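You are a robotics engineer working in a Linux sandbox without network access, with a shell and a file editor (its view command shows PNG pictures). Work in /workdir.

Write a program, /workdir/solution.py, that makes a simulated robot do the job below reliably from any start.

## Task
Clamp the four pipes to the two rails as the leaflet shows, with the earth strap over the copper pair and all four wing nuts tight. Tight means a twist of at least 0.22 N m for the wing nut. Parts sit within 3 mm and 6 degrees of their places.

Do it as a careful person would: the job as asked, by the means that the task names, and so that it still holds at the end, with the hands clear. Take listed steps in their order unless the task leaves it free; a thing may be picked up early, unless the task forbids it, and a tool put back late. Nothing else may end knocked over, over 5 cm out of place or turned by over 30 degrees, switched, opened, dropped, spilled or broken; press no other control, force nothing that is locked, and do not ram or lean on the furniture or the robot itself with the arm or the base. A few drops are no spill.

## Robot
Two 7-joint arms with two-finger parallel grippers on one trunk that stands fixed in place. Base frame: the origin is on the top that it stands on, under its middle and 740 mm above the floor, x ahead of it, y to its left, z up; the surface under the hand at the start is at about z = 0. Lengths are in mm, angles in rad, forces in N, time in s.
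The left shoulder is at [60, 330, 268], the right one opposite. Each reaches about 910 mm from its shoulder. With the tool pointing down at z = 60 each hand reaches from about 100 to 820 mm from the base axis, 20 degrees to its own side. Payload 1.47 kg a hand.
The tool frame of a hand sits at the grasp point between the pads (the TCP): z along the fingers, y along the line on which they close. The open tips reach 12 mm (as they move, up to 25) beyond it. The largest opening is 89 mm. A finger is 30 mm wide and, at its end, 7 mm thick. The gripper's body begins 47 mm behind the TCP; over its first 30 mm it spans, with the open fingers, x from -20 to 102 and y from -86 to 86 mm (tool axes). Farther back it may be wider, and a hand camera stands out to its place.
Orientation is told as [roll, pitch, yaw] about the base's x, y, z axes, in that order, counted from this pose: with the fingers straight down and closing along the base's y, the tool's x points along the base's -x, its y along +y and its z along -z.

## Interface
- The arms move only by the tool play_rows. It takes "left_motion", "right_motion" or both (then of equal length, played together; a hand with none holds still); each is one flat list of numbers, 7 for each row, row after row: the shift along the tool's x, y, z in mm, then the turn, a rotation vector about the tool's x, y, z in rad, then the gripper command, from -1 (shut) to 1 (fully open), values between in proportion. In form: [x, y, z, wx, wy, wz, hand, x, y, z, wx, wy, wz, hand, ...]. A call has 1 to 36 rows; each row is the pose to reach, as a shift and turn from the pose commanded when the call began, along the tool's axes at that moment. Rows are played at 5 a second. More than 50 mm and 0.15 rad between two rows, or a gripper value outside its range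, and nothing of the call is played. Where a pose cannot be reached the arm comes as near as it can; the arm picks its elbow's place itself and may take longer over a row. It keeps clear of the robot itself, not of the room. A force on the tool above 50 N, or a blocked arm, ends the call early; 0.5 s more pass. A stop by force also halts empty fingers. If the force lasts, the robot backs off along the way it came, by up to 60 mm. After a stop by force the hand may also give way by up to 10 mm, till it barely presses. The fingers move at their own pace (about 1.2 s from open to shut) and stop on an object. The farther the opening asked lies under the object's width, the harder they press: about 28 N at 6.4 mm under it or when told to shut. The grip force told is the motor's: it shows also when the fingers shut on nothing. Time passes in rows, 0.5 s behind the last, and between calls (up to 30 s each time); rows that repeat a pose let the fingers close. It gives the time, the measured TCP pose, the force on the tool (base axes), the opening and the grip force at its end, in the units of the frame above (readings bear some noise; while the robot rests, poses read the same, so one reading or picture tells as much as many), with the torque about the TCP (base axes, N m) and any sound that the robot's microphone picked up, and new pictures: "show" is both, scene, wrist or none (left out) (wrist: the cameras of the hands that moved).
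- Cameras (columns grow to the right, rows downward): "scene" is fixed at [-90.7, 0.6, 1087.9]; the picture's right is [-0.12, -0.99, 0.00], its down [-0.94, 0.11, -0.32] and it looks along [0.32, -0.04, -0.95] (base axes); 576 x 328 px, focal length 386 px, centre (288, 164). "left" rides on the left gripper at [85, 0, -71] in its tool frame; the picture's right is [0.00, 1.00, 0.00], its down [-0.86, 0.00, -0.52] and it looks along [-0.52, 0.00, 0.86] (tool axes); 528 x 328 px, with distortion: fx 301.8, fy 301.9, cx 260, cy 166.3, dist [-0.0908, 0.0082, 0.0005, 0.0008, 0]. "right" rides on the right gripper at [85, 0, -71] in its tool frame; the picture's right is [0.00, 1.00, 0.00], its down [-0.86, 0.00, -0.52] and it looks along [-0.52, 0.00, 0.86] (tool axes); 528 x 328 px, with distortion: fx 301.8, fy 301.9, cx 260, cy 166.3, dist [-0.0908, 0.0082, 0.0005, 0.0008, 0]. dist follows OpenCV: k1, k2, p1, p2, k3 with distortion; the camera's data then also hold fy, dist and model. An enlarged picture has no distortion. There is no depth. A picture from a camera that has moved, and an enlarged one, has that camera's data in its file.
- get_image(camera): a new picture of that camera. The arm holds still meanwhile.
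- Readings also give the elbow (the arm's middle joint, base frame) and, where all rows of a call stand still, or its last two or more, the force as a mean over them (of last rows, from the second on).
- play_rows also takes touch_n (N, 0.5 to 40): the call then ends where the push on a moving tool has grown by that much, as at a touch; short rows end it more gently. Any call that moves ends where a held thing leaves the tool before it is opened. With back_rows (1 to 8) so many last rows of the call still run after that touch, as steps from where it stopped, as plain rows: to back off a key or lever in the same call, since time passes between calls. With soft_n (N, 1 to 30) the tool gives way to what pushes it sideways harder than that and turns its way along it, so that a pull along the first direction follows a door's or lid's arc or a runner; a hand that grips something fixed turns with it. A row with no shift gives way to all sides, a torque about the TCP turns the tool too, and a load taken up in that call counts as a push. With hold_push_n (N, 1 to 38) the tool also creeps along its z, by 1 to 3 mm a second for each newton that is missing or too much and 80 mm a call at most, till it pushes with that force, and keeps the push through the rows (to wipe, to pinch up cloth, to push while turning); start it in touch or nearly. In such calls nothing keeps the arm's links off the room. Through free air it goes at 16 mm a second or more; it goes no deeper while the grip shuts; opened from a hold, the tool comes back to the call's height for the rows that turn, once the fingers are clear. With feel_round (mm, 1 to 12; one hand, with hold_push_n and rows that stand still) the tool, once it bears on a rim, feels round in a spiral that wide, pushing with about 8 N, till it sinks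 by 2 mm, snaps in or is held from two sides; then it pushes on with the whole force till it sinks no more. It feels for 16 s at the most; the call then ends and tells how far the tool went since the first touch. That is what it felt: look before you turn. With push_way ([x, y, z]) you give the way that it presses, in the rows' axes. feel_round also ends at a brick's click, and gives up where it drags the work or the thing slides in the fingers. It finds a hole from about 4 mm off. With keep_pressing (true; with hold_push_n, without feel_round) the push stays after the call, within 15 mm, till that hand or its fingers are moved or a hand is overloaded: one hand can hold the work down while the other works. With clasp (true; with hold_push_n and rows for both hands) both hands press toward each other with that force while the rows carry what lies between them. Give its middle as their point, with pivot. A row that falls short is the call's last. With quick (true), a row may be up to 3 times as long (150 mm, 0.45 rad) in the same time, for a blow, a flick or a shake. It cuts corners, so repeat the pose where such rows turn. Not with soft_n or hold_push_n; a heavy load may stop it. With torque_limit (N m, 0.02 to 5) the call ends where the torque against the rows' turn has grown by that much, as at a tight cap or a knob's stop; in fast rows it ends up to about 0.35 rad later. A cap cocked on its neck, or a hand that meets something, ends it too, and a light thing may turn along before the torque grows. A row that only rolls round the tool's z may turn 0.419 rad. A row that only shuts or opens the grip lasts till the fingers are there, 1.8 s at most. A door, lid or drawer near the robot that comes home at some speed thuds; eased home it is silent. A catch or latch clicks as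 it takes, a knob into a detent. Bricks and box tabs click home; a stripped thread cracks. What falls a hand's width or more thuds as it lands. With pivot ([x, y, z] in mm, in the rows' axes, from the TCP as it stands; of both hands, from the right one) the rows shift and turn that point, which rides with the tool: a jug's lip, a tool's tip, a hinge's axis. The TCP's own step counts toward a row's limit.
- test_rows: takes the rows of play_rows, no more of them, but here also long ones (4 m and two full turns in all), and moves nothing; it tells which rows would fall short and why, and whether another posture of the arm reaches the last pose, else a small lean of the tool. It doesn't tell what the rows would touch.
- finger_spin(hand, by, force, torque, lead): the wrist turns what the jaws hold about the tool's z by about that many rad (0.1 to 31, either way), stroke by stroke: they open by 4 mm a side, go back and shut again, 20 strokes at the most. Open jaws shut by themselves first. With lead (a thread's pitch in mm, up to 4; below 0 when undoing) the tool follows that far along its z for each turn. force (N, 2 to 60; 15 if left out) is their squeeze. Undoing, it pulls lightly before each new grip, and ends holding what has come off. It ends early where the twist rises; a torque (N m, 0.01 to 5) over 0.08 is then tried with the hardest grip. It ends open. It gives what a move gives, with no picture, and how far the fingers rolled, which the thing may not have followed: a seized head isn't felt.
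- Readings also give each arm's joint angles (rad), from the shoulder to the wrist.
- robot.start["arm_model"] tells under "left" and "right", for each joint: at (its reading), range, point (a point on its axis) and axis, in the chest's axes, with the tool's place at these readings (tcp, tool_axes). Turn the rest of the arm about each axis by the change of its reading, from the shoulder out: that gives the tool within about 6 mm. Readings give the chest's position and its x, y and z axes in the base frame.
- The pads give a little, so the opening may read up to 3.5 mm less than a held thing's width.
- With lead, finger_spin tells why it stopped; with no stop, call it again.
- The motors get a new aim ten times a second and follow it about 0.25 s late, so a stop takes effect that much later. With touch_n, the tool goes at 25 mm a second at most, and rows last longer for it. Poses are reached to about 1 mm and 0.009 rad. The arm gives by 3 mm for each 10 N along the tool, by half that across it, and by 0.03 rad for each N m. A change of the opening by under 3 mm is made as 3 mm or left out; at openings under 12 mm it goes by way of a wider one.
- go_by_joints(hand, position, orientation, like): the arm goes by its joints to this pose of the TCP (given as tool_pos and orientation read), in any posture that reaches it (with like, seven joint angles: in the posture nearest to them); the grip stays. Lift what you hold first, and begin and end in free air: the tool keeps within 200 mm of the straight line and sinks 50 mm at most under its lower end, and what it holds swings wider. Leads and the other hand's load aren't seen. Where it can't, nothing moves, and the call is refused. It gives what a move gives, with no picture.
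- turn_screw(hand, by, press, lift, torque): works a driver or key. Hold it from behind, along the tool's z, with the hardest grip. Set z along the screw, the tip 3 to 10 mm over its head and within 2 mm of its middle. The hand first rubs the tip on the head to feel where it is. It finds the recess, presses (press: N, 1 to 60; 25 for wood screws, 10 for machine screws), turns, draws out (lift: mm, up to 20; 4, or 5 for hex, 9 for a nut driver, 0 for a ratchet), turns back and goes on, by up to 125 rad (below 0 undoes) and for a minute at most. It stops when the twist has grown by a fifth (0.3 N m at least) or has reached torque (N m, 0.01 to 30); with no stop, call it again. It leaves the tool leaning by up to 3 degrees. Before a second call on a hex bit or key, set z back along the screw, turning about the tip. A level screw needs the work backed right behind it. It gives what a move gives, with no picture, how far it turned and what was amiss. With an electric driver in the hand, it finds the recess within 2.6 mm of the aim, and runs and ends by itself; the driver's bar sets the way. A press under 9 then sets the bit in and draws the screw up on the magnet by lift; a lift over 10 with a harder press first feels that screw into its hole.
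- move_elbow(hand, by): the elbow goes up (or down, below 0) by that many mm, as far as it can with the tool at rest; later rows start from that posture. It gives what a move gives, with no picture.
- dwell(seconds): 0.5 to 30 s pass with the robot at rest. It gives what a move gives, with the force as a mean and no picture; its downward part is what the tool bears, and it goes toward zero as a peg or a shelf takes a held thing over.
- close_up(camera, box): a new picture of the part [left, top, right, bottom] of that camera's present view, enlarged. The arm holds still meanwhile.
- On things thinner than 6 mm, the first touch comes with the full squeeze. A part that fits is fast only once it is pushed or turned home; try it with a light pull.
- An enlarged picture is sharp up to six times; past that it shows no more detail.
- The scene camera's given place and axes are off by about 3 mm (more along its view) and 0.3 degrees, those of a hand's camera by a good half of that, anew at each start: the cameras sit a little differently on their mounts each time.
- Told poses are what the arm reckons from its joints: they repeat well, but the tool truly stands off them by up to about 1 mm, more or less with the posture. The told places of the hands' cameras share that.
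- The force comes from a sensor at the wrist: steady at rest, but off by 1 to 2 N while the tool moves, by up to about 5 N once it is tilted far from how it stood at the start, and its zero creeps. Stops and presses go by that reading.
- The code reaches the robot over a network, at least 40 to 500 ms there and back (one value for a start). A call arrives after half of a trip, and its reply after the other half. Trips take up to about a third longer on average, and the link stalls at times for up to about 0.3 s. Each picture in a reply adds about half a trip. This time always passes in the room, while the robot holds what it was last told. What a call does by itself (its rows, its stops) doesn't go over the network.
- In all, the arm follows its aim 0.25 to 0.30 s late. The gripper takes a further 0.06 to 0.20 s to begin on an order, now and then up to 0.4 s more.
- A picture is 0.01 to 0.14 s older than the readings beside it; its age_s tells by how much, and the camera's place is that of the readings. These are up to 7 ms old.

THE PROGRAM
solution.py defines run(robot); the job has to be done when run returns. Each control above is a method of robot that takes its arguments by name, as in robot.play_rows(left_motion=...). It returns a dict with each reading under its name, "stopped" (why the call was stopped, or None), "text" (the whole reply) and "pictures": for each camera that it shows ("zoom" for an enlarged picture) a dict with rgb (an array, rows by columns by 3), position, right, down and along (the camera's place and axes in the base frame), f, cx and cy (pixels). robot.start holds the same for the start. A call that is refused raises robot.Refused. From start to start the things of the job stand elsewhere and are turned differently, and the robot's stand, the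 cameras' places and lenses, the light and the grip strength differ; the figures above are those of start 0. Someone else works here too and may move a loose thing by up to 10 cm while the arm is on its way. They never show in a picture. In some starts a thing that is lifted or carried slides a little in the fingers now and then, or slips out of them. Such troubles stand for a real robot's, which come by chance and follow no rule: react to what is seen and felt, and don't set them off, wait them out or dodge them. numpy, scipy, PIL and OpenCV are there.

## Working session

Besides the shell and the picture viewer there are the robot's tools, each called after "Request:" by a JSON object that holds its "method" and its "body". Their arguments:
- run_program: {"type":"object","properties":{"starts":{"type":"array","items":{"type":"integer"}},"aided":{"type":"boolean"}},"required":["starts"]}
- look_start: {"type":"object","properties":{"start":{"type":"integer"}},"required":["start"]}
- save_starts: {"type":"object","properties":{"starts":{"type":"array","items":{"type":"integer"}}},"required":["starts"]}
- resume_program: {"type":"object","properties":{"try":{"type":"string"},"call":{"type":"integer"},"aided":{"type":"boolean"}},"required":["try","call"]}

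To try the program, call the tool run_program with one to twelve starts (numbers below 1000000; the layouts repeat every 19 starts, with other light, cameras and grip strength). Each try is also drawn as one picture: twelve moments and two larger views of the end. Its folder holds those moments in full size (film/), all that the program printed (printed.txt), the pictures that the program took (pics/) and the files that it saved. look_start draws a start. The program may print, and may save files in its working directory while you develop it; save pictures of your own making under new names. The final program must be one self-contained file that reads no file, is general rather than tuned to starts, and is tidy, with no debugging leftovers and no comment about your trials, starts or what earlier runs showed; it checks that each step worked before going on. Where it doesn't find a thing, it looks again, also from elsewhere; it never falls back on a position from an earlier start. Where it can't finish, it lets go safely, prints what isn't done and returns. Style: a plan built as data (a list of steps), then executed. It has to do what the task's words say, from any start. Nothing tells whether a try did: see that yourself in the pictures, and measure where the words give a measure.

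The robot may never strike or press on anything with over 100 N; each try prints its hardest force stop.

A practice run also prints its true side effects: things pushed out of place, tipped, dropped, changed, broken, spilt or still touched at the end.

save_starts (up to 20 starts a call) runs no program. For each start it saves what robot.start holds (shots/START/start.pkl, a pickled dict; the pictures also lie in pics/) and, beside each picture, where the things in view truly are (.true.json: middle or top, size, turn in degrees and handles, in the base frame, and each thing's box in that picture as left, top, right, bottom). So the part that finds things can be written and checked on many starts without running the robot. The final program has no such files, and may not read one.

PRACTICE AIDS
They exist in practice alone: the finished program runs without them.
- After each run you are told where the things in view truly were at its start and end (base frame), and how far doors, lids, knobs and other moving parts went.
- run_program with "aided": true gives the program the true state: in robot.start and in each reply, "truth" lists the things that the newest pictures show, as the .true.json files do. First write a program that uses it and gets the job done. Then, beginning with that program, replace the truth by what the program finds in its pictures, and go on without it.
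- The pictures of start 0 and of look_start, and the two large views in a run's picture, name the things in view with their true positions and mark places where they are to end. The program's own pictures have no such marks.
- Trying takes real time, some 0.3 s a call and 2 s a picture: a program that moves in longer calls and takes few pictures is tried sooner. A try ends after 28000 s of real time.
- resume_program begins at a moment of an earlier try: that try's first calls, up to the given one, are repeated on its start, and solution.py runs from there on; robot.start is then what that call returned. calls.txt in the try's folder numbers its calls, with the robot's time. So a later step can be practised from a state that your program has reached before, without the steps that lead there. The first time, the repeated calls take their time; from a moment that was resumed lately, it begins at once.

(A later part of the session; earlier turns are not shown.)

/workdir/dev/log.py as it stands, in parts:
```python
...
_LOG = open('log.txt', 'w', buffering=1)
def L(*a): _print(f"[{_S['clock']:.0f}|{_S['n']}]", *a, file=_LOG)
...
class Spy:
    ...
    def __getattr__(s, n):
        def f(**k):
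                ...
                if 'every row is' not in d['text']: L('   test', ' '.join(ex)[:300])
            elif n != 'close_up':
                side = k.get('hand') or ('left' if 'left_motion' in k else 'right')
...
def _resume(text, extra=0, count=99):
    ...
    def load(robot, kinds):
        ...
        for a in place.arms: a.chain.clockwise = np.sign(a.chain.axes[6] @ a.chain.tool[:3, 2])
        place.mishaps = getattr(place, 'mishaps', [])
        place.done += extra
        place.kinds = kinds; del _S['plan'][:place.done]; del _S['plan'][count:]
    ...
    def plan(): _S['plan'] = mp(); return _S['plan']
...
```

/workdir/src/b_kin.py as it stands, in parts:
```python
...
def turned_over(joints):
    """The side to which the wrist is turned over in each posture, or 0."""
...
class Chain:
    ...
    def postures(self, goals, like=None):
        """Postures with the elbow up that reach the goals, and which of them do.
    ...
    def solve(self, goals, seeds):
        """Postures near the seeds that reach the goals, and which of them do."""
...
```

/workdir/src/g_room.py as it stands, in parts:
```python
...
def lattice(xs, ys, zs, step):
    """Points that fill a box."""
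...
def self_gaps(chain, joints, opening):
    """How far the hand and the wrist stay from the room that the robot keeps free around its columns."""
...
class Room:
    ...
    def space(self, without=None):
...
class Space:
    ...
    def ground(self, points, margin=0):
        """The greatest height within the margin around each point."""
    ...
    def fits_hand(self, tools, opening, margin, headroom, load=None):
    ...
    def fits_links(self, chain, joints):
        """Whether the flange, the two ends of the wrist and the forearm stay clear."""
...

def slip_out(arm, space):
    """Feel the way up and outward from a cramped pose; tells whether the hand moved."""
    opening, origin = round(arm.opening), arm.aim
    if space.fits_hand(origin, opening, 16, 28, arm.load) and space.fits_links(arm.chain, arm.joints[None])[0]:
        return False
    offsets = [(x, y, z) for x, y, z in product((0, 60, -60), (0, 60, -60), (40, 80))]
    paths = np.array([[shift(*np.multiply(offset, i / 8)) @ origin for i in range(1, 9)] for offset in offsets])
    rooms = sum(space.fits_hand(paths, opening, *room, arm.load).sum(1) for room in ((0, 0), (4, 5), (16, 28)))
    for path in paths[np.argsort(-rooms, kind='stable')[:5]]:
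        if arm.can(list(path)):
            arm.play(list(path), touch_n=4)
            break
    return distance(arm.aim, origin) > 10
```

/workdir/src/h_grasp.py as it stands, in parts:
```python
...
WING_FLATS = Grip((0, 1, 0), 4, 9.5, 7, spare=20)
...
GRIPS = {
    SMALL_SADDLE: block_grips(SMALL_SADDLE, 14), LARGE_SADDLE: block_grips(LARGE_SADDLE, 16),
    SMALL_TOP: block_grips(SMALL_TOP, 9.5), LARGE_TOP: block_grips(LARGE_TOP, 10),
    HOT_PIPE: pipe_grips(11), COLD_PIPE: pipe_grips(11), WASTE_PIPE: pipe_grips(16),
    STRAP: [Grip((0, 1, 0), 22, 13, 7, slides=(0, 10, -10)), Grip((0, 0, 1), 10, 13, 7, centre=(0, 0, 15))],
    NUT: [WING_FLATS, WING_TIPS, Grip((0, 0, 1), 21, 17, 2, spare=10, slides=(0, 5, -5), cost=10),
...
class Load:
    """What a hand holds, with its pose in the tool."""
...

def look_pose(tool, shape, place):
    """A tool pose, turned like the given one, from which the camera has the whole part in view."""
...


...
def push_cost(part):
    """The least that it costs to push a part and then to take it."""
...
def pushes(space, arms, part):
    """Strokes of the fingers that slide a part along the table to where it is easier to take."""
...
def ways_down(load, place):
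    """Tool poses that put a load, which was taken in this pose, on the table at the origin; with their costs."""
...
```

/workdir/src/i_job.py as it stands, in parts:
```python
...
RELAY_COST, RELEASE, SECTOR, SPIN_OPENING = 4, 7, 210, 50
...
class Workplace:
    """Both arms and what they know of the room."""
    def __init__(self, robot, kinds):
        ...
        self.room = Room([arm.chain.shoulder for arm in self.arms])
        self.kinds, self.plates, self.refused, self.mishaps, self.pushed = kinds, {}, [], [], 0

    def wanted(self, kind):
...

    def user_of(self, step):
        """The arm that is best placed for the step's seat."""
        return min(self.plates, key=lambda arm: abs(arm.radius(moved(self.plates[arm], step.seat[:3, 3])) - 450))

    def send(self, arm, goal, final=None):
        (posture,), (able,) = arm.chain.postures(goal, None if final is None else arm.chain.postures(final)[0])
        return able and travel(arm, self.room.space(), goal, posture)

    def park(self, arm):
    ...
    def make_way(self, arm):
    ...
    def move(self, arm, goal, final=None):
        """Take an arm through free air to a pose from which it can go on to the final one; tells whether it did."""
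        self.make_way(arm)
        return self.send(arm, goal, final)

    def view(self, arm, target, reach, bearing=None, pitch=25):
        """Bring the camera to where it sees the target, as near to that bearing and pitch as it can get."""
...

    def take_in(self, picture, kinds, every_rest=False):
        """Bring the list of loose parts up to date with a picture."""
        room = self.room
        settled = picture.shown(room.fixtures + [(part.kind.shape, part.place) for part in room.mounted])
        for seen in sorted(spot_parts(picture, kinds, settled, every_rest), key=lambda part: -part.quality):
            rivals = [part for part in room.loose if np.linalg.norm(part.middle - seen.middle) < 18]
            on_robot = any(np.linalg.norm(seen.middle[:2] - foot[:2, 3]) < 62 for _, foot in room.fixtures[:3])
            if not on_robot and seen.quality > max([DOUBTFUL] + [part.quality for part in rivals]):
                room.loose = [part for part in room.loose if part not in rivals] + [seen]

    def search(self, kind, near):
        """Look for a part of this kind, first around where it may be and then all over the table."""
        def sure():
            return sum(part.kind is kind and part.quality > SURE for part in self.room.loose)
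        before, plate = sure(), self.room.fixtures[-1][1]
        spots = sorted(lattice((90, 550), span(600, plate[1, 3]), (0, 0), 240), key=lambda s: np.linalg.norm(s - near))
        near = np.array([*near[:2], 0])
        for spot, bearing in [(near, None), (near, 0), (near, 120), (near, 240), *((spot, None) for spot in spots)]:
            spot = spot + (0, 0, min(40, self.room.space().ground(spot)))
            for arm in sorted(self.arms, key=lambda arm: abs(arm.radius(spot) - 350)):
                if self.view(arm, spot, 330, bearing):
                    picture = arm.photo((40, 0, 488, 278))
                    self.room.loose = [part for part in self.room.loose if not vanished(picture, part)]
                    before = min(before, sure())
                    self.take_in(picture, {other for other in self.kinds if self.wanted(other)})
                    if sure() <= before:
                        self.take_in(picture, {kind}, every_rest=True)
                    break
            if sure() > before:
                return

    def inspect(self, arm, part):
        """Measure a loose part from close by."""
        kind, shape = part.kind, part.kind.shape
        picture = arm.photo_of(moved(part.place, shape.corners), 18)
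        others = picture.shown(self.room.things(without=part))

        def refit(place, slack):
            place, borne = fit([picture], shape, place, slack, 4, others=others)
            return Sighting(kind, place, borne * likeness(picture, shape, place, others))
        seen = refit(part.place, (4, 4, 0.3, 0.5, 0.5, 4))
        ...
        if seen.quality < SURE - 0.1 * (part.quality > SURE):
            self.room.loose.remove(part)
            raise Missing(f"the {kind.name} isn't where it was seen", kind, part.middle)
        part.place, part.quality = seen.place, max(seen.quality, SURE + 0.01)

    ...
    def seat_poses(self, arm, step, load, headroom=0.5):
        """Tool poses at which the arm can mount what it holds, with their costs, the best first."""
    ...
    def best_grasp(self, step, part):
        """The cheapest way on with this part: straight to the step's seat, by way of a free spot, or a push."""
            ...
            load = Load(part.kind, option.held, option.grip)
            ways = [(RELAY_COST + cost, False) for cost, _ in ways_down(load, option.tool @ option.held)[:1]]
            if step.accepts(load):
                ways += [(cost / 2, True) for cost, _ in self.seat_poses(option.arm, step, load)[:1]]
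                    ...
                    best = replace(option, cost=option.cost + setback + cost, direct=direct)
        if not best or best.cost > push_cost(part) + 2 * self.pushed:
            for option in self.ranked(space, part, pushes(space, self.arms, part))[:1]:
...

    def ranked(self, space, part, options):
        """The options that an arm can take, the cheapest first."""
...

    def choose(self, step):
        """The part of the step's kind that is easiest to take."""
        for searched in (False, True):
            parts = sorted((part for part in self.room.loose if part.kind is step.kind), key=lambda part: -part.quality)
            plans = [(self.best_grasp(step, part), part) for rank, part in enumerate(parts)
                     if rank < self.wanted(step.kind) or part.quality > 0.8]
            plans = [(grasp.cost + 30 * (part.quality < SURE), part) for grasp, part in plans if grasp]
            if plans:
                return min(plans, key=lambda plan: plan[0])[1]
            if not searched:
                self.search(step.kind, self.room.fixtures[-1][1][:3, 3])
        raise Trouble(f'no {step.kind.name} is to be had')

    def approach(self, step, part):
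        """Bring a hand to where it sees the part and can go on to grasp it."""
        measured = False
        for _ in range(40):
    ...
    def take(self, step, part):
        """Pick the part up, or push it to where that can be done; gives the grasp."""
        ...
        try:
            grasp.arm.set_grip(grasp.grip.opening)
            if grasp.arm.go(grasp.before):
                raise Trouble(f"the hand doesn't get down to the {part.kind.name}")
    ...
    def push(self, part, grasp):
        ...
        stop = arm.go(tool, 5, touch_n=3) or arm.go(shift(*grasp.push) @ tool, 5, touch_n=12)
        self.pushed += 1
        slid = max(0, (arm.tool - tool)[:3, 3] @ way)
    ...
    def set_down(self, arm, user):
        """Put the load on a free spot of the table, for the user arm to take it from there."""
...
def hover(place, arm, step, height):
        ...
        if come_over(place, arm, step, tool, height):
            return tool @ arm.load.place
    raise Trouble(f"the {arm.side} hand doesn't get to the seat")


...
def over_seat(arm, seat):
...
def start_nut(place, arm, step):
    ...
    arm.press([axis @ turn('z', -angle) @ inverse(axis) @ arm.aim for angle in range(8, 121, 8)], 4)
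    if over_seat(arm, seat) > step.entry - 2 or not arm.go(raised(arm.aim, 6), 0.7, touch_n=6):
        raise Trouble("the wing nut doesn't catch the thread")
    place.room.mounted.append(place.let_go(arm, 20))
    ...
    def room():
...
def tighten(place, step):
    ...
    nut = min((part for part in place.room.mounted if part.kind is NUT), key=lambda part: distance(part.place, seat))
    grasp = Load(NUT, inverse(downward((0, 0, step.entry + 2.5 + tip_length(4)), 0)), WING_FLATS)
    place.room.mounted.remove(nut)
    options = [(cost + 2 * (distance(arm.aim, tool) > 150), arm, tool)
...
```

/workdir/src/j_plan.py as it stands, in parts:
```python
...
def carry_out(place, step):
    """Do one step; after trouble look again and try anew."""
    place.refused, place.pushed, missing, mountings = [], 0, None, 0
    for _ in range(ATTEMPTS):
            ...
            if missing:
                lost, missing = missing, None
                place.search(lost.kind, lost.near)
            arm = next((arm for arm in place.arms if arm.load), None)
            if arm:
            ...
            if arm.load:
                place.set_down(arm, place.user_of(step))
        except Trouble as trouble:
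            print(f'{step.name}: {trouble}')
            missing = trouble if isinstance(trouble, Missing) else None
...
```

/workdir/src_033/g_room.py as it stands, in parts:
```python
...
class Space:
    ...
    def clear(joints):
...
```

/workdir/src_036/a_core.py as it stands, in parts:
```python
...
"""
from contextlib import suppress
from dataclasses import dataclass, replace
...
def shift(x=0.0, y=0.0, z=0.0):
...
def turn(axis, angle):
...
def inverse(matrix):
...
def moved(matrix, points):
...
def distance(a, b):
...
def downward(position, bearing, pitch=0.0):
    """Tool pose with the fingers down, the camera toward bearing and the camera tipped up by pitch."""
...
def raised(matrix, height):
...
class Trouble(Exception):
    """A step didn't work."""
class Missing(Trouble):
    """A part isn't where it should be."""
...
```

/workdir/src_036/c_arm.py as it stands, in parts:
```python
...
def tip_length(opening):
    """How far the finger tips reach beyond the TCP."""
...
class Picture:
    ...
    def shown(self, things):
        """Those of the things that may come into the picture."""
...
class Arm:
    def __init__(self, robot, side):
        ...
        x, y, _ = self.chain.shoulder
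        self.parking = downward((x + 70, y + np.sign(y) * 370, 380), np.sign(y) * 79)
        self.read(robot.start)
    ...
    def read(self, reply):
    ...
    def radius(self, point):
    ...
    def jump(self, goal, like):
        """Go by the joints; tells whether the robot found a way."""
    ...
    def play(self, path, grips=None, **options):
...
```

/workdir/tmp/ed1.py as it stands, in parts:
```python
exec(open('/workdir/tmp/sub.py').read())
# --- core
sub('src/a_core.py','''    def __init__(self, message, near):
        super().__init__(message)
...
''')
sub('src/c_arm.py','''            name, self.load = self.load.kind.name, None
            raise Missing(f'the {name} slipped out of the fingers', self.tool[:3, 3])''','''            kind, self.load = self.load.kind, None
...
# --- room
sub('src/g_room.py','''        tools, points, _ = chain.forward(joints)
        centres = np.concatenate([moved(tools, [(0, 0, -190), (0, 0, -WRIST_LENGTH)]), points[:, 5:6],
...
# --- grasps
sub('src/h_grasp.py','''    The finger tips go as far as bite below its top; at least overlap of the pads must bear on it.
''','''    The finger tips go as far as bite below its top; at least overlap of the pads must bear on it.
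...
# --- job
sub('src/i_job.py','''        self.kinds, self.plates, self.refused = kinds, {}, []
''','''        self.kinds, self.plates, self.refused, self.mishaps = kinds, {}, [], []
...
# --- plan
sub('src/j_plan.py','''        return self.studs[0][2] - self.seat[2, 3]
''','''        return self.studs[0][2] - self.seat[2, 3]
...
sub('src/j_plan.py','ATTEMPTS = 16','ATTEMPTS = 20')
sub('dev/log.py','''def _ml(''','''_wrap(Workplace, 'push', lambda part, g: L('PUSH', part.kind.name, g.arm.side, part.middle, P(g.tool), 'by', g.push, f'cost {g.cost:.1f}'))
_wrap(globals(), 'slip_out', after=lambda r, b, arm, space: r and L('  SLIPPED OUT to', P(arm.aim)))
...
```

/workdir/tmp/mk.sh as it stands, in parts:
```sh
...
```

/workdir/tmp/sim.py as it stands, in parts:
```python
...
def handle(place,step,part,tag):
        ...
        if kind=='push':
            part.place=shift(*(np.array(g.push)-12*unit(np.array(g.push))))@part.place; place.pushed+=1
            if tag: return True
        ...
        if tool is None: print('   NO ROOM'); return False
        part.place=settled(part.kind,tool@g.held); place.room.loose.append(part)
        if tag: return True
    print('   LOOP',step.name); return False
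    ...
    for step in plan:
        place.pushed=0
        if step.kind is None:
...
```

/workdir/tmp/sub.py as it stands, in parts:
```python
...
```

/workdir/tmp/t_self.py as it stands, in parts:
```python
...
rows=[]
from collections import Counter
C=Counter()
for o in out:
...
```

```bash
cd /workdir && python3 tmp/rep.py 036 | cut -c1-150; grep -n "get to the seat" -B12 runs/036_*/log.txt | head -40 | cut -c1-220
```

```text
== 036_start24 done 3 [600|356] END cpu 136.856053716 picks 4 noway 1 search 19 feel 1
   [260|181] large saddle on the far rail: the large saddle slipped out of the fingers 
   [438|260] large saddle on the far rail: the large saddle isn't where it was seen x15
   [594|354] stopped: gave up after 20 attempts 
== 036_start32 done 20 [3121|1869] END cpu 589.239546262 picks 22 noway 28 search 23 feel 0
   [1496|880] wing nut on the far large top: no wing nut is to be had x8
   [1564|905] wing nut on the far large top: the wing nut isn't where it was seen x5
   [2197|1418] wing nut on the far large top: the fingers shut on 0 mm instead of 4 mm 
   [3108|1867] stopped: gave up after 20 attempts 
== 036_start33 done 18 [4073|4075] END cpu 872.356325273 picks 31 noway 111 search 35 feel 1
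   [100|66] small saddle on the near rail: the fingers shut on 0 mm instead of 30 mm 
   [130|100] small saddle on the far rail: the small saddle isn't where it was seen 
   [172|144] large saddle on the near rail: the right hand doesn't get to the seat x12
   [304|271] room beside the plate: the wing nut can't be pushed that way 
   [975|858] wing nut on the near small top: the wing nut slipped out of the fingers x2
   [1401|1085] wing nut on the far small top: the wing nut slipped out of the fingers 
   [2656|3389] wing nut on the near large top: the wing nut doesn't catch the thread 
   [2660|3394] wing nut on the near large top: the wing nut slipped out of the fingers 
   [2676|3411] wing nut on the near large top: no hand gets at the wing nut x7
   [2705|3421] wing nut on the near large top: no wing nut is to be had x8
   [4066|4073] stopped: gave up after 20 attempts 
== 036_start34 done 16 [3050|2959] END cpu 599.168386746 picks 15 noway 70 search 20 feel 0
   [791|576] wing nut on the far small top: no hand gets at the wing nut x3
   [1076|905] wing nut on the far small top: no wing nut is to be had x16
   [3034|2957] stopped: gave up after 20 attempts 
== 036_start36 done 22 [1849|1389] END cpu 203.088792446 picks 26 noway 22 search 13 feel 1
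   [86|54] small saddle on the near rail: the fingers shut on 0 mm instead of 76 mm 
   [119|87] small saddle on the far rail: the small saddle isn't where it was seen 
   [248|197] room beside the plate: the wing nut can't be pushed that way 
   [471|342] small top on the near rail: the small top slipped out of the fingers 
   [1177|886] wing nut on the near large top: the wing nut slipped out of the fingers 
   [1599|1274] wing nut on the far large top: the wing nut can't be pushed that way x2
== 036_start39 done 18 [2327|2800] END cpu 142.150002193 picks 20 noway 225 search 3 feel 1
   [1470|1022] wing nut on the near large top: there is no room to put the wing nut down x17
   [1470|2686] stopped: gave up after 20 attempts 
runs/036_start33/log.txt-28-[148|123]   stud [-0.1 -0.2  0. ] 0.76
runs/036_start33/log.txt-29-[148|124]   load [-0.   0.  -0.1  0.1  0.   0. ] borne 0.96 w30.0 true [ 0.1 -0.6 -0.6] y90.0 t1
runs/036_start33/log.txt-30-[152|126]     play r {'touch_n': 4} [ 405.1 -147.4  108.2] F [ 0.1 -0.3 -0.3] Tz 0.01 w 30.0 q7 -1.096 ['st 4 (right hand): touch']
runs/036_start33/log.txt-31-[152|126]   lowered over 54.8 (from 63.3) [0.6 0.1]
runs/036_start33/log.txt-32-[156|127]     play r {'touch_n': 6} [ 404.8 -147.6   54.1] F [ 0.  -0.4  0.6] Tz 0.0 w 30.0 q7 -1.093 ['st 20 (right hand): touch']
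runs/036_start33/log.txt-33-[156|127]   seated 0.7 [ 0.  -0.4  0.6]
runs/036_start33/log.txt-34-[159|132]   confirm [ 0.7  0.4 -0.6  0.1  0.3 -0.1] 0.99 true [-0.2 -0.6  0.2] y90.0 t0
runs/036_start33/log.txt-35-[159|132] PRINT done: small saddle on the far rail
runs/036_start33/log.txt-36-[164|137] inspect large saddle [ 249.5 -690.    13.2] moved [-0.8 -1.2 -0.3] q0.79 up1.00 true [-0.5  0.  -0.8] y-144.0 t0
runs/036_start33/log.txt-37-[167|140] PICK large saddle right w 30.0 [ 254.1 -686.6   34.4] b37 l20 cost 3.5 direct
runs/036_start33/log.txt-38-[169|141]     play r {'touch_n': 4} [ 253.7 -686.2   34.5] F [ 0.  -0.5 -0.2] Tz -0.01 w 45.6 q7 -1.049 
runs/036_start33/log.txt-39-[172|144]   load [ 0.1 -0.2  1.2  0.1 -0.2  0. ] borne 0.84 w30.0 true [-0.8  0.1  0. ] y-143.0 t0
runs/036_start33/log.txt:40:[172|144] PRINT large saddle on the near rail: the right hand doesn't get to the seat
runs/036_start33/log.txt:41:[172|144] PRINT large saddle on the near rail: the right hand doesn't get to the seat
runs/036_start33/log.txt:42:[172|144] PRINT large saddle on the near rail: the right hand doesn't get to the seat
runs/036_start33/log.txt-43-[177|148]     play r {'touch_n': 3} [ 284.4 -687.3   34.4] F [ 0.2 -0.6  0.3] Tz -0.02 w 30.0 q7 -0.946 ['st 14 (right hand): touch']
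runs/036_start33/log.txt-44-[179|150] SET DOWN [ 279.9 -690.2   13.5]
runs/036_start33/log.txt-45-[181|153] inspect large saddle [ 279.3 -690.2   13.3] moved [-0.6  0.  -0.2] q0.82 up1.00 true [-0.7 -0.2 -0.7] y-150.0 t0
runs/036_start33/log.txt-46-[183|156] PICK large saddle right w 30.0 [ 284.2 -687.3   34.4] b30 l20 cost 3.5 direct
runs/036_start33/log.txt-47-[185|157]     play r {'touch_n': 4} [ 283.9 -686.7   34.2] F [ 0.1 -0.3 -0.1] Tz -0.02 w 46.4 q7 -0.949 
runs/036_start33/log.txt-48-[188|160]   load [ 0.  -0.2  1.   0.   0.1 -0. ] borne 0.85 w30.0 true [-0.5 -0.9  0.4] y-150.0 t0
runs/036_start33/log.txt:49:[188|160] PRINT large saddle on the near rail: the right hand doesn't get to the seat
runs/036_start33/log.txt:50:[188|160] PRINT large saddle on the near rail: the right hand doesn't get to the seat
runs/036_start33/log.txt:51:[188|160] PRINT large saddle on the near rail: the right hand doesn't get to the seat
runs/036_start33/log.txt-52-[193|164]     play r {'touch_n': 3} [ 285.3 -687.1   34.3] F [ 0.  -0.3  0.2] Tz -0.02 w 30.0 q7 -0.951 ['st 14 (right hand): touch']
runs/036_start33/log.txt-53-[196|166] SET DOWN [ 280.4 -690.2   13.5]
runs/036_start33/log.txt-54-[196|167]    test right hand would fall short: row 1 (row 1: joint 7 at its end (1 is at the shoulder); short by 14.0 mm and 0.838 rad; another posture of the arm reaches the last pose)
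runs/036_start33/log.txt-55-[200|169] inspect large saddle [ 280.4 -689.2   13.4] moved [-0.1  1.  -0.1] q0.83 up1.00 true [-0.6  0.8 -0.6] y-150.0 t0
runs/036_start33/log.txt-56-[202|172] PICK large saddle right w 30.0 [ 275.5 -692.    34.7] b-150 l20 cost 3.5 direct
runs/036_start33/log.txt-57-[204|173]     play r {'touch_n': 4} [ 276.  -692.    34.5] F [-0.3  0.   0. ] Tz 0.0 w 46.4 q7 0.937 
runs/036_start33/log.txt-58-[206|176]   load [ 0.2  0.3  1.1 -0.   0.1 -0. ] borne 0.90 w30.0 true [-0.3  0.6 -0.1] y-150.0 t0
runs/036_start33/log.txt:59:[206|176] PRINT large saddle on the near rail: the right hand doesn't get to the seat
runs/036_start33/log.txt:60:[206|176] PRINT large saddle on the near rail: the right hand doesn't get to the seat
runs/036_start33/log.txt:61:[206|176] PRINT large saddle on the near rail: the right hand doesn't get to the seat
runs/036_start33/log.txt-62-[212|180]     play r {'touch_n': 3} [ 275.2 -693.2   34.5] F [0.  0.  0.4] Tz -0.01 w 30.0 q7 0.963 ['st 14 (right hand): touch']
runs/036_start33/log.txt-63-[214|182] SET DOWN [ 279.8 -690.1   13.5]
runs/036_start33/log.txt-64-[216|185] inspect large saddle [ 279.3 -690.1   13.4] moved [-0.5  0.1 -0.1] q0.83 up1.00 true [-0.7 -0.1 -0.6] y-150.0 t0
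runs/036_start33/log.txt-65-[218|188] PICK large saddle right w 30.0 [ 274.4 -692.9   34.6] b-150 l20 cost 3.5 direct
runs/036_start33/log.txt-66-[220|189]     play r {'touch_n': 4} [ 274.4 -693.    34.9] F [ 0.  -0.4  0.1] Tz 0.01 w 46.4 q7 0.967 
runs/036_start33/log.txt-67-[223|192]   load [ 0.5  0.3  1.1 -0.  -0.   0.1] borne 0.90 w30.0 true [-0.5  0.1  0.4] y-150.0 t0
```

```bash
cd /workdir && grep -n "NO WAY" runs/036_start39/log.txt | sed -n '1,8p' | cut -c1-260; grep -n "NO WAY" runs/036_start39/log.txt | sed 's/.*from//' | sort | uniq -c | sort -rn | head -4;  cat runs/036_*/log.txt | grep "NO WAY" | sed 's/.*NO WAY//; s/\[[^]]*\]$//' | sort | uniq -c | sort -rn | sed -n 1,400p | awk 'NR%9==0' | cut -c1-150 | head -40
```

```text
250:[1246|691]   NO WAY right [146.1 197.1 232.5] b-20 l0 from [139.7 157.9 326.6] b-20 l0 [1.346, 0.052, 0.065, 1.698, -0.003, 1.391, 1.761]
251:[1259|715]   NO WAY right [148.8 212.3 232.5] b0 l0 from [205.6 142.5 326.6] b-28 l0 [1.264, 0.051, 0.009, 1.7, 0.0, 1.391, 1.759]
252:[1278|743]   NO WAY right [138.3 183.6 232.5] b-40 l0 from [134.5 158.7 326.6] b-40 l0 [1.288, 0.051, 0.136, 1.702, -0.007, 1.389, 2.126]
253:[1292|767]   NO WAY right [146.1 227.6 232.5] b20 l0 from [268.3 118.4 326.6] b-57 l0 [1.119, 0.049, 0.016, 1.702, 0.002, 1.386, 2.121]
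272:[1362|815]   NO WAY right [107.7 217.3 108. ] b-80 l0 from [199.4 144.3 326.6] b149 l0 [1.283, 0.047, 0.0, 1.703, 0.003, 1.388, -1.314]
277:[1384|843]   NO WAY right [106.5 216.9 108. ] b-65 l0 from [201.3 143.7 326.6] b149 l0 [1.281, 0.051, 0.0, 1.7, 0.003, 1.389, -1.318]
288:[1427|890]   NO WAY right [144.9 210.  108. ] b168 l0 from [127.4 143.9 360. ] b80 l30 [1.388, -0.382, 0.042, 2.244, 0.0, 0.757, 0.031]
292:[1427|904]   NO WAY right [135.7 211.9 108. ] b-12 l0 from [127.4 143.9 360. ] b80 l30 [1.388, -0.382, 0.042, 2.244, 0.0, 0.757, 0.031]
    216  [137.1 210.5  73.3] b169 l10 [1.346, 0.449, 0.031, 1.916, 0.225, 0.792, -1.731]
      2  [127.4 143.9 360. ] b80 l30 [1.388, -0.382, 0.042, 2.244, 0.0, 0.757, 0.031]
      1  [268.3 118.4 326.6] b-57 l0 [1.119, 0.049, 0.016, 1.702, 0.002, 1.386, 2.121]
      1  [205.6 142.5 326.6] b-28 l0 [1.264, 0.051, 0.009, 1.7, 0.0, 1.391, 1.759]
     18  right [317.  -37.4  73.2] b109 l10 from [137.1 210.5  73.3] b169 l10 
      3  right [187.1 275.  253. ] b-20 l15 from [207.1 142.  326.7] b-16 l0 
      2  left [ 119.8 -188.   108. ] b30 l0 from [ 127.4 -105.7  360. ] b-80 l30 
      1  right [180.7 211.7 112.2] b-59 l0 from [167.6 152.5 326.7] b-59 l0 
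      1  right [146.1 182.  108. ] b-138 l0 from [351.9  68.9 326.7] b153 l0 
      1  right [-109.  -316.8   81.7] b172 l45 from [ 130.2 -700.1  380. ] b-79 l0 
      1  left [488.3  65.4  73.7] b-119 l67 from [ 109.7 -182.3   73.3] b167 l10 
      1  left [373.2  93.1  75.1] b-150 l64 from [ 173.8 -199.9   67.1] b-168 l0 
      1  left [330.   99.3  75.1] b-120 l64 from [ 173.8 -199.9   67.1] b-168 l0 
      1  left [ 164.2 -203.7  108. ] b133 l0 from [ 164.5 -153.1  326.6] b75 l0 
      1  left [ 156.8 -202.4  108. ] b28 l0 from [ 148.4 -156.3  326.6] b28 l0 
      1  left [ 151.5 -183.6  108. ] b162 l0 from [385.2 -42.2 326.6] b-16 l0 
      1  left [ 145. -179.  108.] b-176 l0 from [ 121.8 -106.2  360. ] b-80 l30 
      1  left [ 142.4 -183.1  108. ] b12 l0 from [ 140.7 -157.7  326.6] b72 l0 
      1  left [ 138.9 -192.2  236.1] b0 l15 from [ 206.1 -142.2  326.6] b31 l0 
      1  left [ 127.9 -187.9  108. ] b150 l0 from [ 127.4 -105.7  360. ] b-80 l30 
      1  left [ 119.1 -185.6  108. ] b0 l0 from [ 127.4 -105.7  360. ] b-80 l30 
      1  left [ 105.9 -178.7  108. ] b7 l0 from [553.6 354.3 326.6] b49 l0 
      1  left [  45.9 -157.   120.9] b122 l22 from [ 112.6 -161.5  326.6] b113 l0 
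```

```bash
cd /workdir && python3 - <<'E'
exec(open('/workdir/tmp/sub.py').read())
sub('src/c_arm.py','downward((x + 70, y + np.sign(y) * 370, 380), np.sign(y) * 79)','downward((x + 90, y + np.sign(y) * 560, 370), np.sign(y) * 81)')
sub('dev/log.py',"            elif n != 'close_up':","            elif n not in ('close_up', 'get_image'):")
E
cat > dev/e14.py <<'E'

def run(robot):
    robot = Spy(robot)
    place = Workplace(robot, [])
    L_, R_ = place.arms
    for arm in place.arms:
        if arm.aim[2, 3] < 350: arm.go(raised(arm.aim, 350 - arm.aim[2, 3]))
    place.room.clutter = place.room.clutter * 0 + 40
    place.park(L_); place.park(R_); R_.set_grip(48); L(L_.joints.tolist())
    d = robot.get_image(camera='scene'); cv2.imwrite('scene.png', d['pictures']['scene']['rgb'][..., ::-1])
    rng = np.random.default_rng(0)
    for arm, c, azs in ((R_, L_.chain.shoulder, (-90, -60, -30, 0)), (R_, R_.chain.shoulder, (-60, 0, 45))):
      own = c is R_.chain.shoulder
      for i in range(14 if not own else 10):
        az, z, psi = rng.choice(azs), rng.choice((108, 108, 230)), rng.choice((-120, -60, 0, 60, 120))
        lam = rng.choice((0, 0, 20))
        def T(r): return shift(*c[:2]) @ turn('z', az) @ shift(r, 0, z) @ turn('y', lam) @ downward((0, 0, 0), psi)
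        res = []
        for r in range(220 if not own else 180, 80, -15):
            (q,), (ok,) = arm.chain.postures(T(r))
            if not ok: res.append(f'{r}ik'); break
            if not res and not place.send(arm, T(r)): res.append('nostart'); break
            g = self_gaps(arm.chain, q[None], 48)[0]
            can = arm.can([T(r)]); done = arm.jump(T(r), q)
            res.append(f"{r}:{g:.0f}{'c' if can else ''}{'j' if done else ''}{'o' if turned_over(q) else ''}")
            if not done: break
        L('RES', 'own' if own else 'oth', az, z, psi, lam, ' '.join(res[-4:]))
    _LOG.flush()
E
tmp/mk.sh log e14
```

```text
2261 solution.py
```

Request:
{"method": "run_program", "body": {"starts": [8]}}

```text
start 8: the program ran to its end; ended at 239 s after 277 calls; force stops 0; side effects: none; picture: runs/041_start8/film.png
truly, at the start (base frame, mm): small clamp saddle middle [196.0, -202.0, 11.0], turned -94.0 degrees; small clamp top middle [281.0, -536.0, 11.0], turned 137.0 degrees; hot copper pipe middle [340.0, 103.0, 17.0], turned -90.0 degrees; small clamp saddle middle [421.0, -578.0, 11.0], turned 156.0 degrees; small clamp top middle [450.0, -301.0, 11.0], turned -29.0 degrees; cold copper pipe middle [340.0, 153.0, 17.0], turned -90.0 degrees; large clamp saddle middle [220.0, -391.0, 14.0], turned 154.0 degrees; large clamp top middle [327.0, -359.0, 13.0], turned -75.0 degrees; waste pipe middle [340.0, 208.0, 22.0], turned -90.0 degrees; large clamp saddle middle [582.0, -450.0, 14.0], turned 40.0 degrees; large clamp top middle [415.0, -409.0, 13.0], turned -99.0 degrees; waste pipe middle [340.0, 269.0, 22.0], turned -90.0 degrees; earth strap middle [124.0, 112.0, 10.0], turned 136.0 degrees; wing nut middle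 [42.0, -230.0, 7.0], turned -128.0 degrees; leaflet middle [641.0, -96.0, 133.0], turned -90.0 degrees; lock bolt middle [278.0, -814.0, 32.0], turned -90.0 degrees
truly, at the end (base frame, mm): small clamp saddle middle [196.0, -202.0, 11.0], turned -94.0 degrees; small clamp top middle [281.0, -536.0, 11.0], turned 137.0 degrees; hot copper pipe middle [340.0, 103.0, 17.0], turned -90.0 degrees; small clamp saddle middle [421.0, -578.0, 11.0], turned 156.0 degrees; small clamp top middle [450.0, -301.0, 11.0], turned -29.0 degrees; cold copper pipe middle [340.0, 153.0, 17.0], turned -90.0 degrees; large clamp saddle middle [220.0, -391.0, 14.0], turned 154.0 degrees; large clamp top middle [327.0, -359.0, 13.0], turned -75.0 degrees; waste pipe middle [340.0, 208.0, 22.0], turned -90.0 degrees; large clamp saddle middle [582.0, -450.0, 14.0], turned 40.0 degrees; large clamp top middle [415.0, -409.0, 13.0], turned -99.0 degrees; waste pipe middle [340.0, 269.0, 22.0], turned -90.0 degrees; earth strap middle [124.0, 112.0, 10.0], turned 136.0 degrees; wing nut middle [42.0, -230.0, 7.0], turned -128.0 degrees; wing nut middle [93.0, -442.0, 7.0], turned -33.0 degrees
```

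```bash
cd /workdir && head -1 runs/041_start8/log.txt; grep -E "RES|SLIP|PRINT" runs/041_start8/log.txt | cut -c1-150
```

```text
[12|6] [-1.377, 0.361, -0.049, 1.164, 0.017, 1.616, -0.002]
[24|18] RES oth 0 108 0 0 220:16cj 205:3cj 190:-9c
[37|35] RES oth -60 108 -120 0 160:14cj 145:-1cj 130:-16cj 115:-31
[42|37]   SLIPPED OUT to [124.9 157.4 148. ] b-180 l0
[42|37] RES oth -90 230 60 20 nostart
[52|54] RES oth -30 108 120 20 160:13cj 145:-2cj 130:-17cj 115:-32
[63|69] RES oth -30 108 0 20 175:49cj 160:34cj 145:19cj 130:4
[69|80] RES oth -60 230 60 0 205:58cj 190:43cj 175:28cj 160:14
[80|97] RES oth -60 230 0 0 160:31cj 145:17cj 130:3cj 115:-11
[80|97] RES oth 0 230 120 0 220ik
[80|97] RES oth -90 230 -120 0 nostart
[80|97] RES oth -90 108 0 0 220ik
[95|114] RES oth -60 108 -120 0 160:14cj 145:-1cj 130:-16cj 115:-31
[95|114] RES oth -90 230 0 0 220ik
[100|120]   SLIPPED OUT to [124.9 157.4 148. ] b-180 l0
[111|135] RES oth -60 108 60 0 175:29cj 160:14cj 145:-1cj 130:-16
[121|150] RES oth -60 230 120 20 175:28cj 160:13cj 145:-2cj 130:-17
[130|161] RES own 0 230 120 0 165:10cj 150:-5cj 135:-20cj 120:-35
[137|172] RES own 45 230 60 0 165:10cj 150:-5cj 135:-20cj 120:-35c
[147|187] RES own 45 108 0 20 135:10cj 120:-5cj 105:-20cj 90:-34
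[161|200] RES own 45 108 -60 0 165:10cjo 150:-5cjo 135:-20cjo 120:-35o
[172|214] RES own 0 108 60 20 150:3cj 135:-12cj 120:-26cj 105:-41
[179|223] RES own -60 230 0 0 180:25cj 165:10cj 150:-5cj 135:-20c
[193|236] RES own 45 108 -60 0 165:10cjo 150:-5cjo 135:-20cjo 120:-35o
[210|250] RES own 45 108 0 0 165:10cjo 150:-5cjo 135:-20cjo 120:-35co
[223|264] RES own 45 108 -60 20 150:3cj 135:-12cj 120:-26cj 105:-41c
[239|277] RES own -60 108 60 0 165:10cjo 150:-5cjo 135:-20cjo 120:-35o
```

View /workdir/runs/041_start8/scene.png

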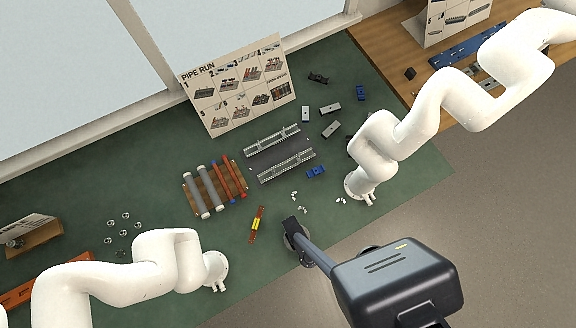

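```bash
cd /workdir && python3 - <<'E'
exec(open('/workdir/tmp/sub.py').read())
between_('src/g_room.py','def slip_out(',None,'''def slip_out(arm, space):
    """Feel the way up and outward from a cramped pose; tells whether the hand moved."""
    opening, origin, joints = round(arm.opening), arm.aim, arm.joints[None]
    if (space.fits_hand(origin, opening, 16, 28, arm.load) and space.fits_links(arm.chain, joints)[0]
            and self_gaps(arm.chain, joints, opening)[0] > 40):
        return False
    offsets = [(x, y, z) for x, y, z in product((0, 60, -60), (0, 60, -60), (30, 80))]
    paths = np.array([[shift(*np.multiply(offset, i / 8)) @ origin for i in range(1, 9)] for offset in offsets])
    ends, reached = arm.chain.solve(paths[:, -1], joints.repeat(len(paths), 0))
    rooms = sum(weight * space.fits_hand(paths, opening, *room, arm.load).sum(1)
                for weight, room in ((5, (0, 0)), (2, (4, 5)), (1, (16, 28))))
    rooms = rooms + np.minimum(60, self_gaps(arm.chain, ends, opening)) / 5 - 10 * ~reached
    for path in paths[np.argsort(-rooms, kind='stable')[:6]]:
        if arm.can(list(path)):
            arm.play(list(path), touch_n=4)
            break
    return distance(arm.aim, origin) > 10
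''')
sub('src/h_grasp.py','''def look_pose(''','''def plain_hold(kind):
    """A part as it lies in the fingers when it was taken upright, from straight above."""
    grip = GRIPS[kind][0]
    return Load(kind, inverse(downward((0, 0, kind.shape.high[2] - grip.bite + tip_length(grip.width)), 0)), grip)


def look_pose(''')
sub('src/i_job.py','''        self.kinds, self.plates, self.refused, self.mishaps, self.pushed = kinds, {}, [], [], 0
''','''        self.kinds, self.plates, self.mishaps, self.losses, self.phantoms = kinds, {}, [], [], []
        self.refused, self.detours = [], Counter()
''')
sub('src/a_core.py','from contextlib','from collections import Counter\nfrom contextlib')
between_('src/i_job.py','    def user_of(','    def send(','''    def user_of(self, step):
        """The arm that is best placed for the step's seat."""
        def drawbacks(arm):
            unable = step.kind is not None and not self.seat_poses(arm, step, plain_hold(step.kind))
            return unable, abs(arm.radius(moved(self.plates[arm], step.seat[:3, 3])) - 450)
        return min(self.plates, key=drawbacks)

''')
sub('src/i_job.py','''            ways = [(RELAY_COST + cost, False) for cost, _ in ways_down(load, option.tool @ option.held)[:1]]
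''','''            ways = [(RELAY_COST + 2 * self.detours['relay'] + cost, False)
                    for cost, _ in ways_down(load, option.tool @ option.held)[:1]]
''')
between_('src/i_job.py','        if not best or best.cost > push_cost(part)','    def ranked(','''        limit = best.cost - 2 * self.detours['push'] if best else np.inf
        options = self.ranked(space, part, pushes(space, self.arms, part)) if push_cost(part) < limit else []
        return options[0] if options and options[0].cost < limit else best

''')
sub('src/i_job.py','self.pushed += 1',"self.detours['push'] += 1")
sub('src/j_plan.py','place.refused, place.pushed, missing, mountings = [], 0, None, 0','place.refused, place.detours, missing, mountings = [], Counter(), None, 0')
sub('src/j_plan.py','''                place.set_down(arm, place.user_of(step))
''','''                place.set_down(arm, place.user_of(step))
                place.detours['relay'] += 1
''')
sub('src/i_job.py','''            return tool @ arm.load.place
    raise Trouble(f"the {arm.side} hand''','''            return tool @ arm.load.place
    place.refused += [(arm, place.plates[arm] @ step.seat @ turn('z', yaw) @ inverse(arm.load.place)) for yaw in step.yaws]
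    raise Trouble(f"the {arm.side} hand''')
sub('src/i_job.py','''    if over_seat(arm, seat) > step.entry - 2 or not arm.go(raised(arm.aim, 6), 0.7, touch_n=6):
        raise''','''    height = over_seat(arm, seat)
    if height > step.entry - 2 or not (arm.go(raised(arm.aim, 6), 0.7, touch_n=6) or over_seat(arm, seat) < height + 3):
        raise''')
# search
between_('src/i_job.py','    def take_in(','    def inspect(','''    def take_in(self, picture, kinds, every_rest=False):
        """Bring the list of loose parts up to date with a picture."""
        room = self.room
        settled = picture.shown(room.fixtures + [(part.kind.shape, part.place) for part in room.mounted])
        for seen in sorted(spot_parts(picture, kinds, settled, every_rest), key=lambda part: -part.quality):
            rivals = [part for part in room.loose if np.linalg.norm(part.middle - seen.middle) < 18]
            if self.is_likely(seen) and seen.quality > max([DOUBTFUL] + [part.quality for part in rivals]):
                room.loose = [part for part in room.loose if part not in rivals] + [seen]

    def is_likely(self, seen):
        """Whether a sighting is neither of the robot, nor of the leaflet, nor of what was mistaken before."""
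        on_robot = any(np.linalg.norm(seen.middle[:2] - foot[:2, 3]) < 62 for _, foot in self.room.fixtures[:3])
        x, y, _ = moved(inverse(self.room.fixtures[-2][1]), seen.middle)
        mistaken = seen.quality < 0.85 and any(
            part.kind is seen.kind and np.linalg.norm(part.middle - seen.middle) < 12 for part in self.phantoms)
        return not (on_robot or mistaken or (x > 0 and abs(y) < 215))

    def scan(self, kind, spot, bearing):
        """Look at a spot of the table; tells whether a part of this kind has turned up there."""
        def sure():
            return sum(part.kind is kind and part.quality > SURE for part in self.room.loose)
        spot = np.array([*spot[:2], min(40, self.room.space().ground(spot))])
        for arm in sorted(self.arms, key=lambda arm: abs(arm.radius(spot) - 350)):
            if self.view(arm, spot, 330, bearing):
                picture, before = arm.photo((40, 0, 488, 278)), sure()
                self.room.loose = [part for part in self.room.loose if not vanished(picture, part)]
                before = min(before, sure())
                self.take_in(picture, {other for other in self.kinds if self.wanted(other)})
                if sure() <= before:
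                    self.take_in(picture, {kind}, every_rest=True)
                return sure() > before
        return False

    def search(self, kind, near):
        """Look for a part of this kind: around where it may be, where one was lost before, and all over the table."""
        if any(self.scan(kind, near, bearing) for bearing in (None, 0, 120, 240)):
            return
        if sum(part.kind is kind and part.quality > SURE for part in self.room.loose) >= self.wanted(kind):
            return
        lost_at = [spot for other, spot in self.losses[::-1] if other is kind and spot is not near]
        spots = lattice((90, 550), span(600, self.room.fixtures[-1][1][1, 3]), (0, 0), 240)
        spots = sorted(spots, key=lambda spot: min(np.linalg.norm((spot - other)[:2]) for other in (near, *lost_at)))
        views = [*product(lost_at[:2], (60, 180, 300)), *product(spots, [None])]
        if not any(self.scan(kind, *view) for view in views):
            self.phantoms.clear()

''')
sub('src/i_job.py','''            self.room.loose.remove(part)
            raise Missing(f"the {kind.name} isn't''','''            self.room.loose.remove(part)
            self.phantoms.append(part)
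            raise Missing(f"the {kind.name} isn't''')
between_('src/i_job.py','    def choose(','    def approach(','''    def choose(self, step):
        """The part of the step's kind that is easiest to take."""
        for searched in (False, True):
            parts = sorted((part for part in self.room.loose if part.kind is step.kind), key=lambda part: -part.quality)
            plans = [(self.best_grasp(step, part), part, rank >= self.wanted(step.kind))
                     for rank, part in enumerate(parts) if rank < self.wanted(step.kind) or part.quality > SURE]
            plans = [(grasp.cost + 30 * (part.quality < SURE) + 40 * spare * (1 - part.quality), part)
                     for grasp, part, spare in plans if grasp]
            if plans:
                return min(plans, key=lambda plan: plan[0])[1]
            if not searched:
                self.refused.clear()
                self.search(step.kind, self.room.fixtures[-1][1][:3, 3])
        raise Trouble(f'no {step.kind.name} is to be had')

''')
sub('src/j_plan.py','''                lost, missing = missing, None
''','''                lost, missing = missing, None
                place.losses.append((lost.kind, lost.near))
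''')
sub('src/i_job.py','''            self.make_way(arm)
            if measured and''','''            self.make_way(arm)
            if abs(arm.grip - grasp.grip.opening) > 1:
                arm.set_grip(grasp.grip.opening)
            if measured and''')
sub('src/i_job.py','''            grasp.arm.set_grip(grasp.grip.opening)
''','')
sub('src/i_job.py',"    grasp = Load(NUT, inverse(downward((0, 0, step.entry + 2.5 + tip_length(4)), 0)), WING_FLATS)\n","    grasp = Load(NUT, inverse(downward((0, 0, step.entry + 2.5 + tip_length(4)), 0)), WING_FLATS)\n")
sub('tmp/sim.py',"place.pushed+=1","place.detours['push']+=1")
sub('tmp/sim.py',"place.pushed=0","place.detours=Counter()")
sub('tmp/sim.py',"place.room.loose.append(part)\n        if tag","place.room.loose.append(part); place.detours['relay']+=not tag\n        if tag")
sub('dev/log.py',"        place.mishaps = getattr(place, 'mishaps', [])\n","        for k in ('mishaps', 'losses', 'phantoms'): setattr(place, k, getattr(place, k, []))\n")
E
cd tmp; python3 sim.py 6
```

```text
== 6 [ 291. -261.] ['left', 'right']
   room wnut [ 155. -147.] relay l w 39 b-100 l0 c8.0 
   room estr [ 161. -257.] relay l w 22 b-88 l20 c9.2 
   room wnut [291. -98.] relay r w 39 b78 l10 c12.8 
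   room wnut [ 404. -255.] relay r w 31.7 b-45 l0 c21.4 
    stop [  66. -458.] relay r w 30.0 b-148 l45 c10.8 
```

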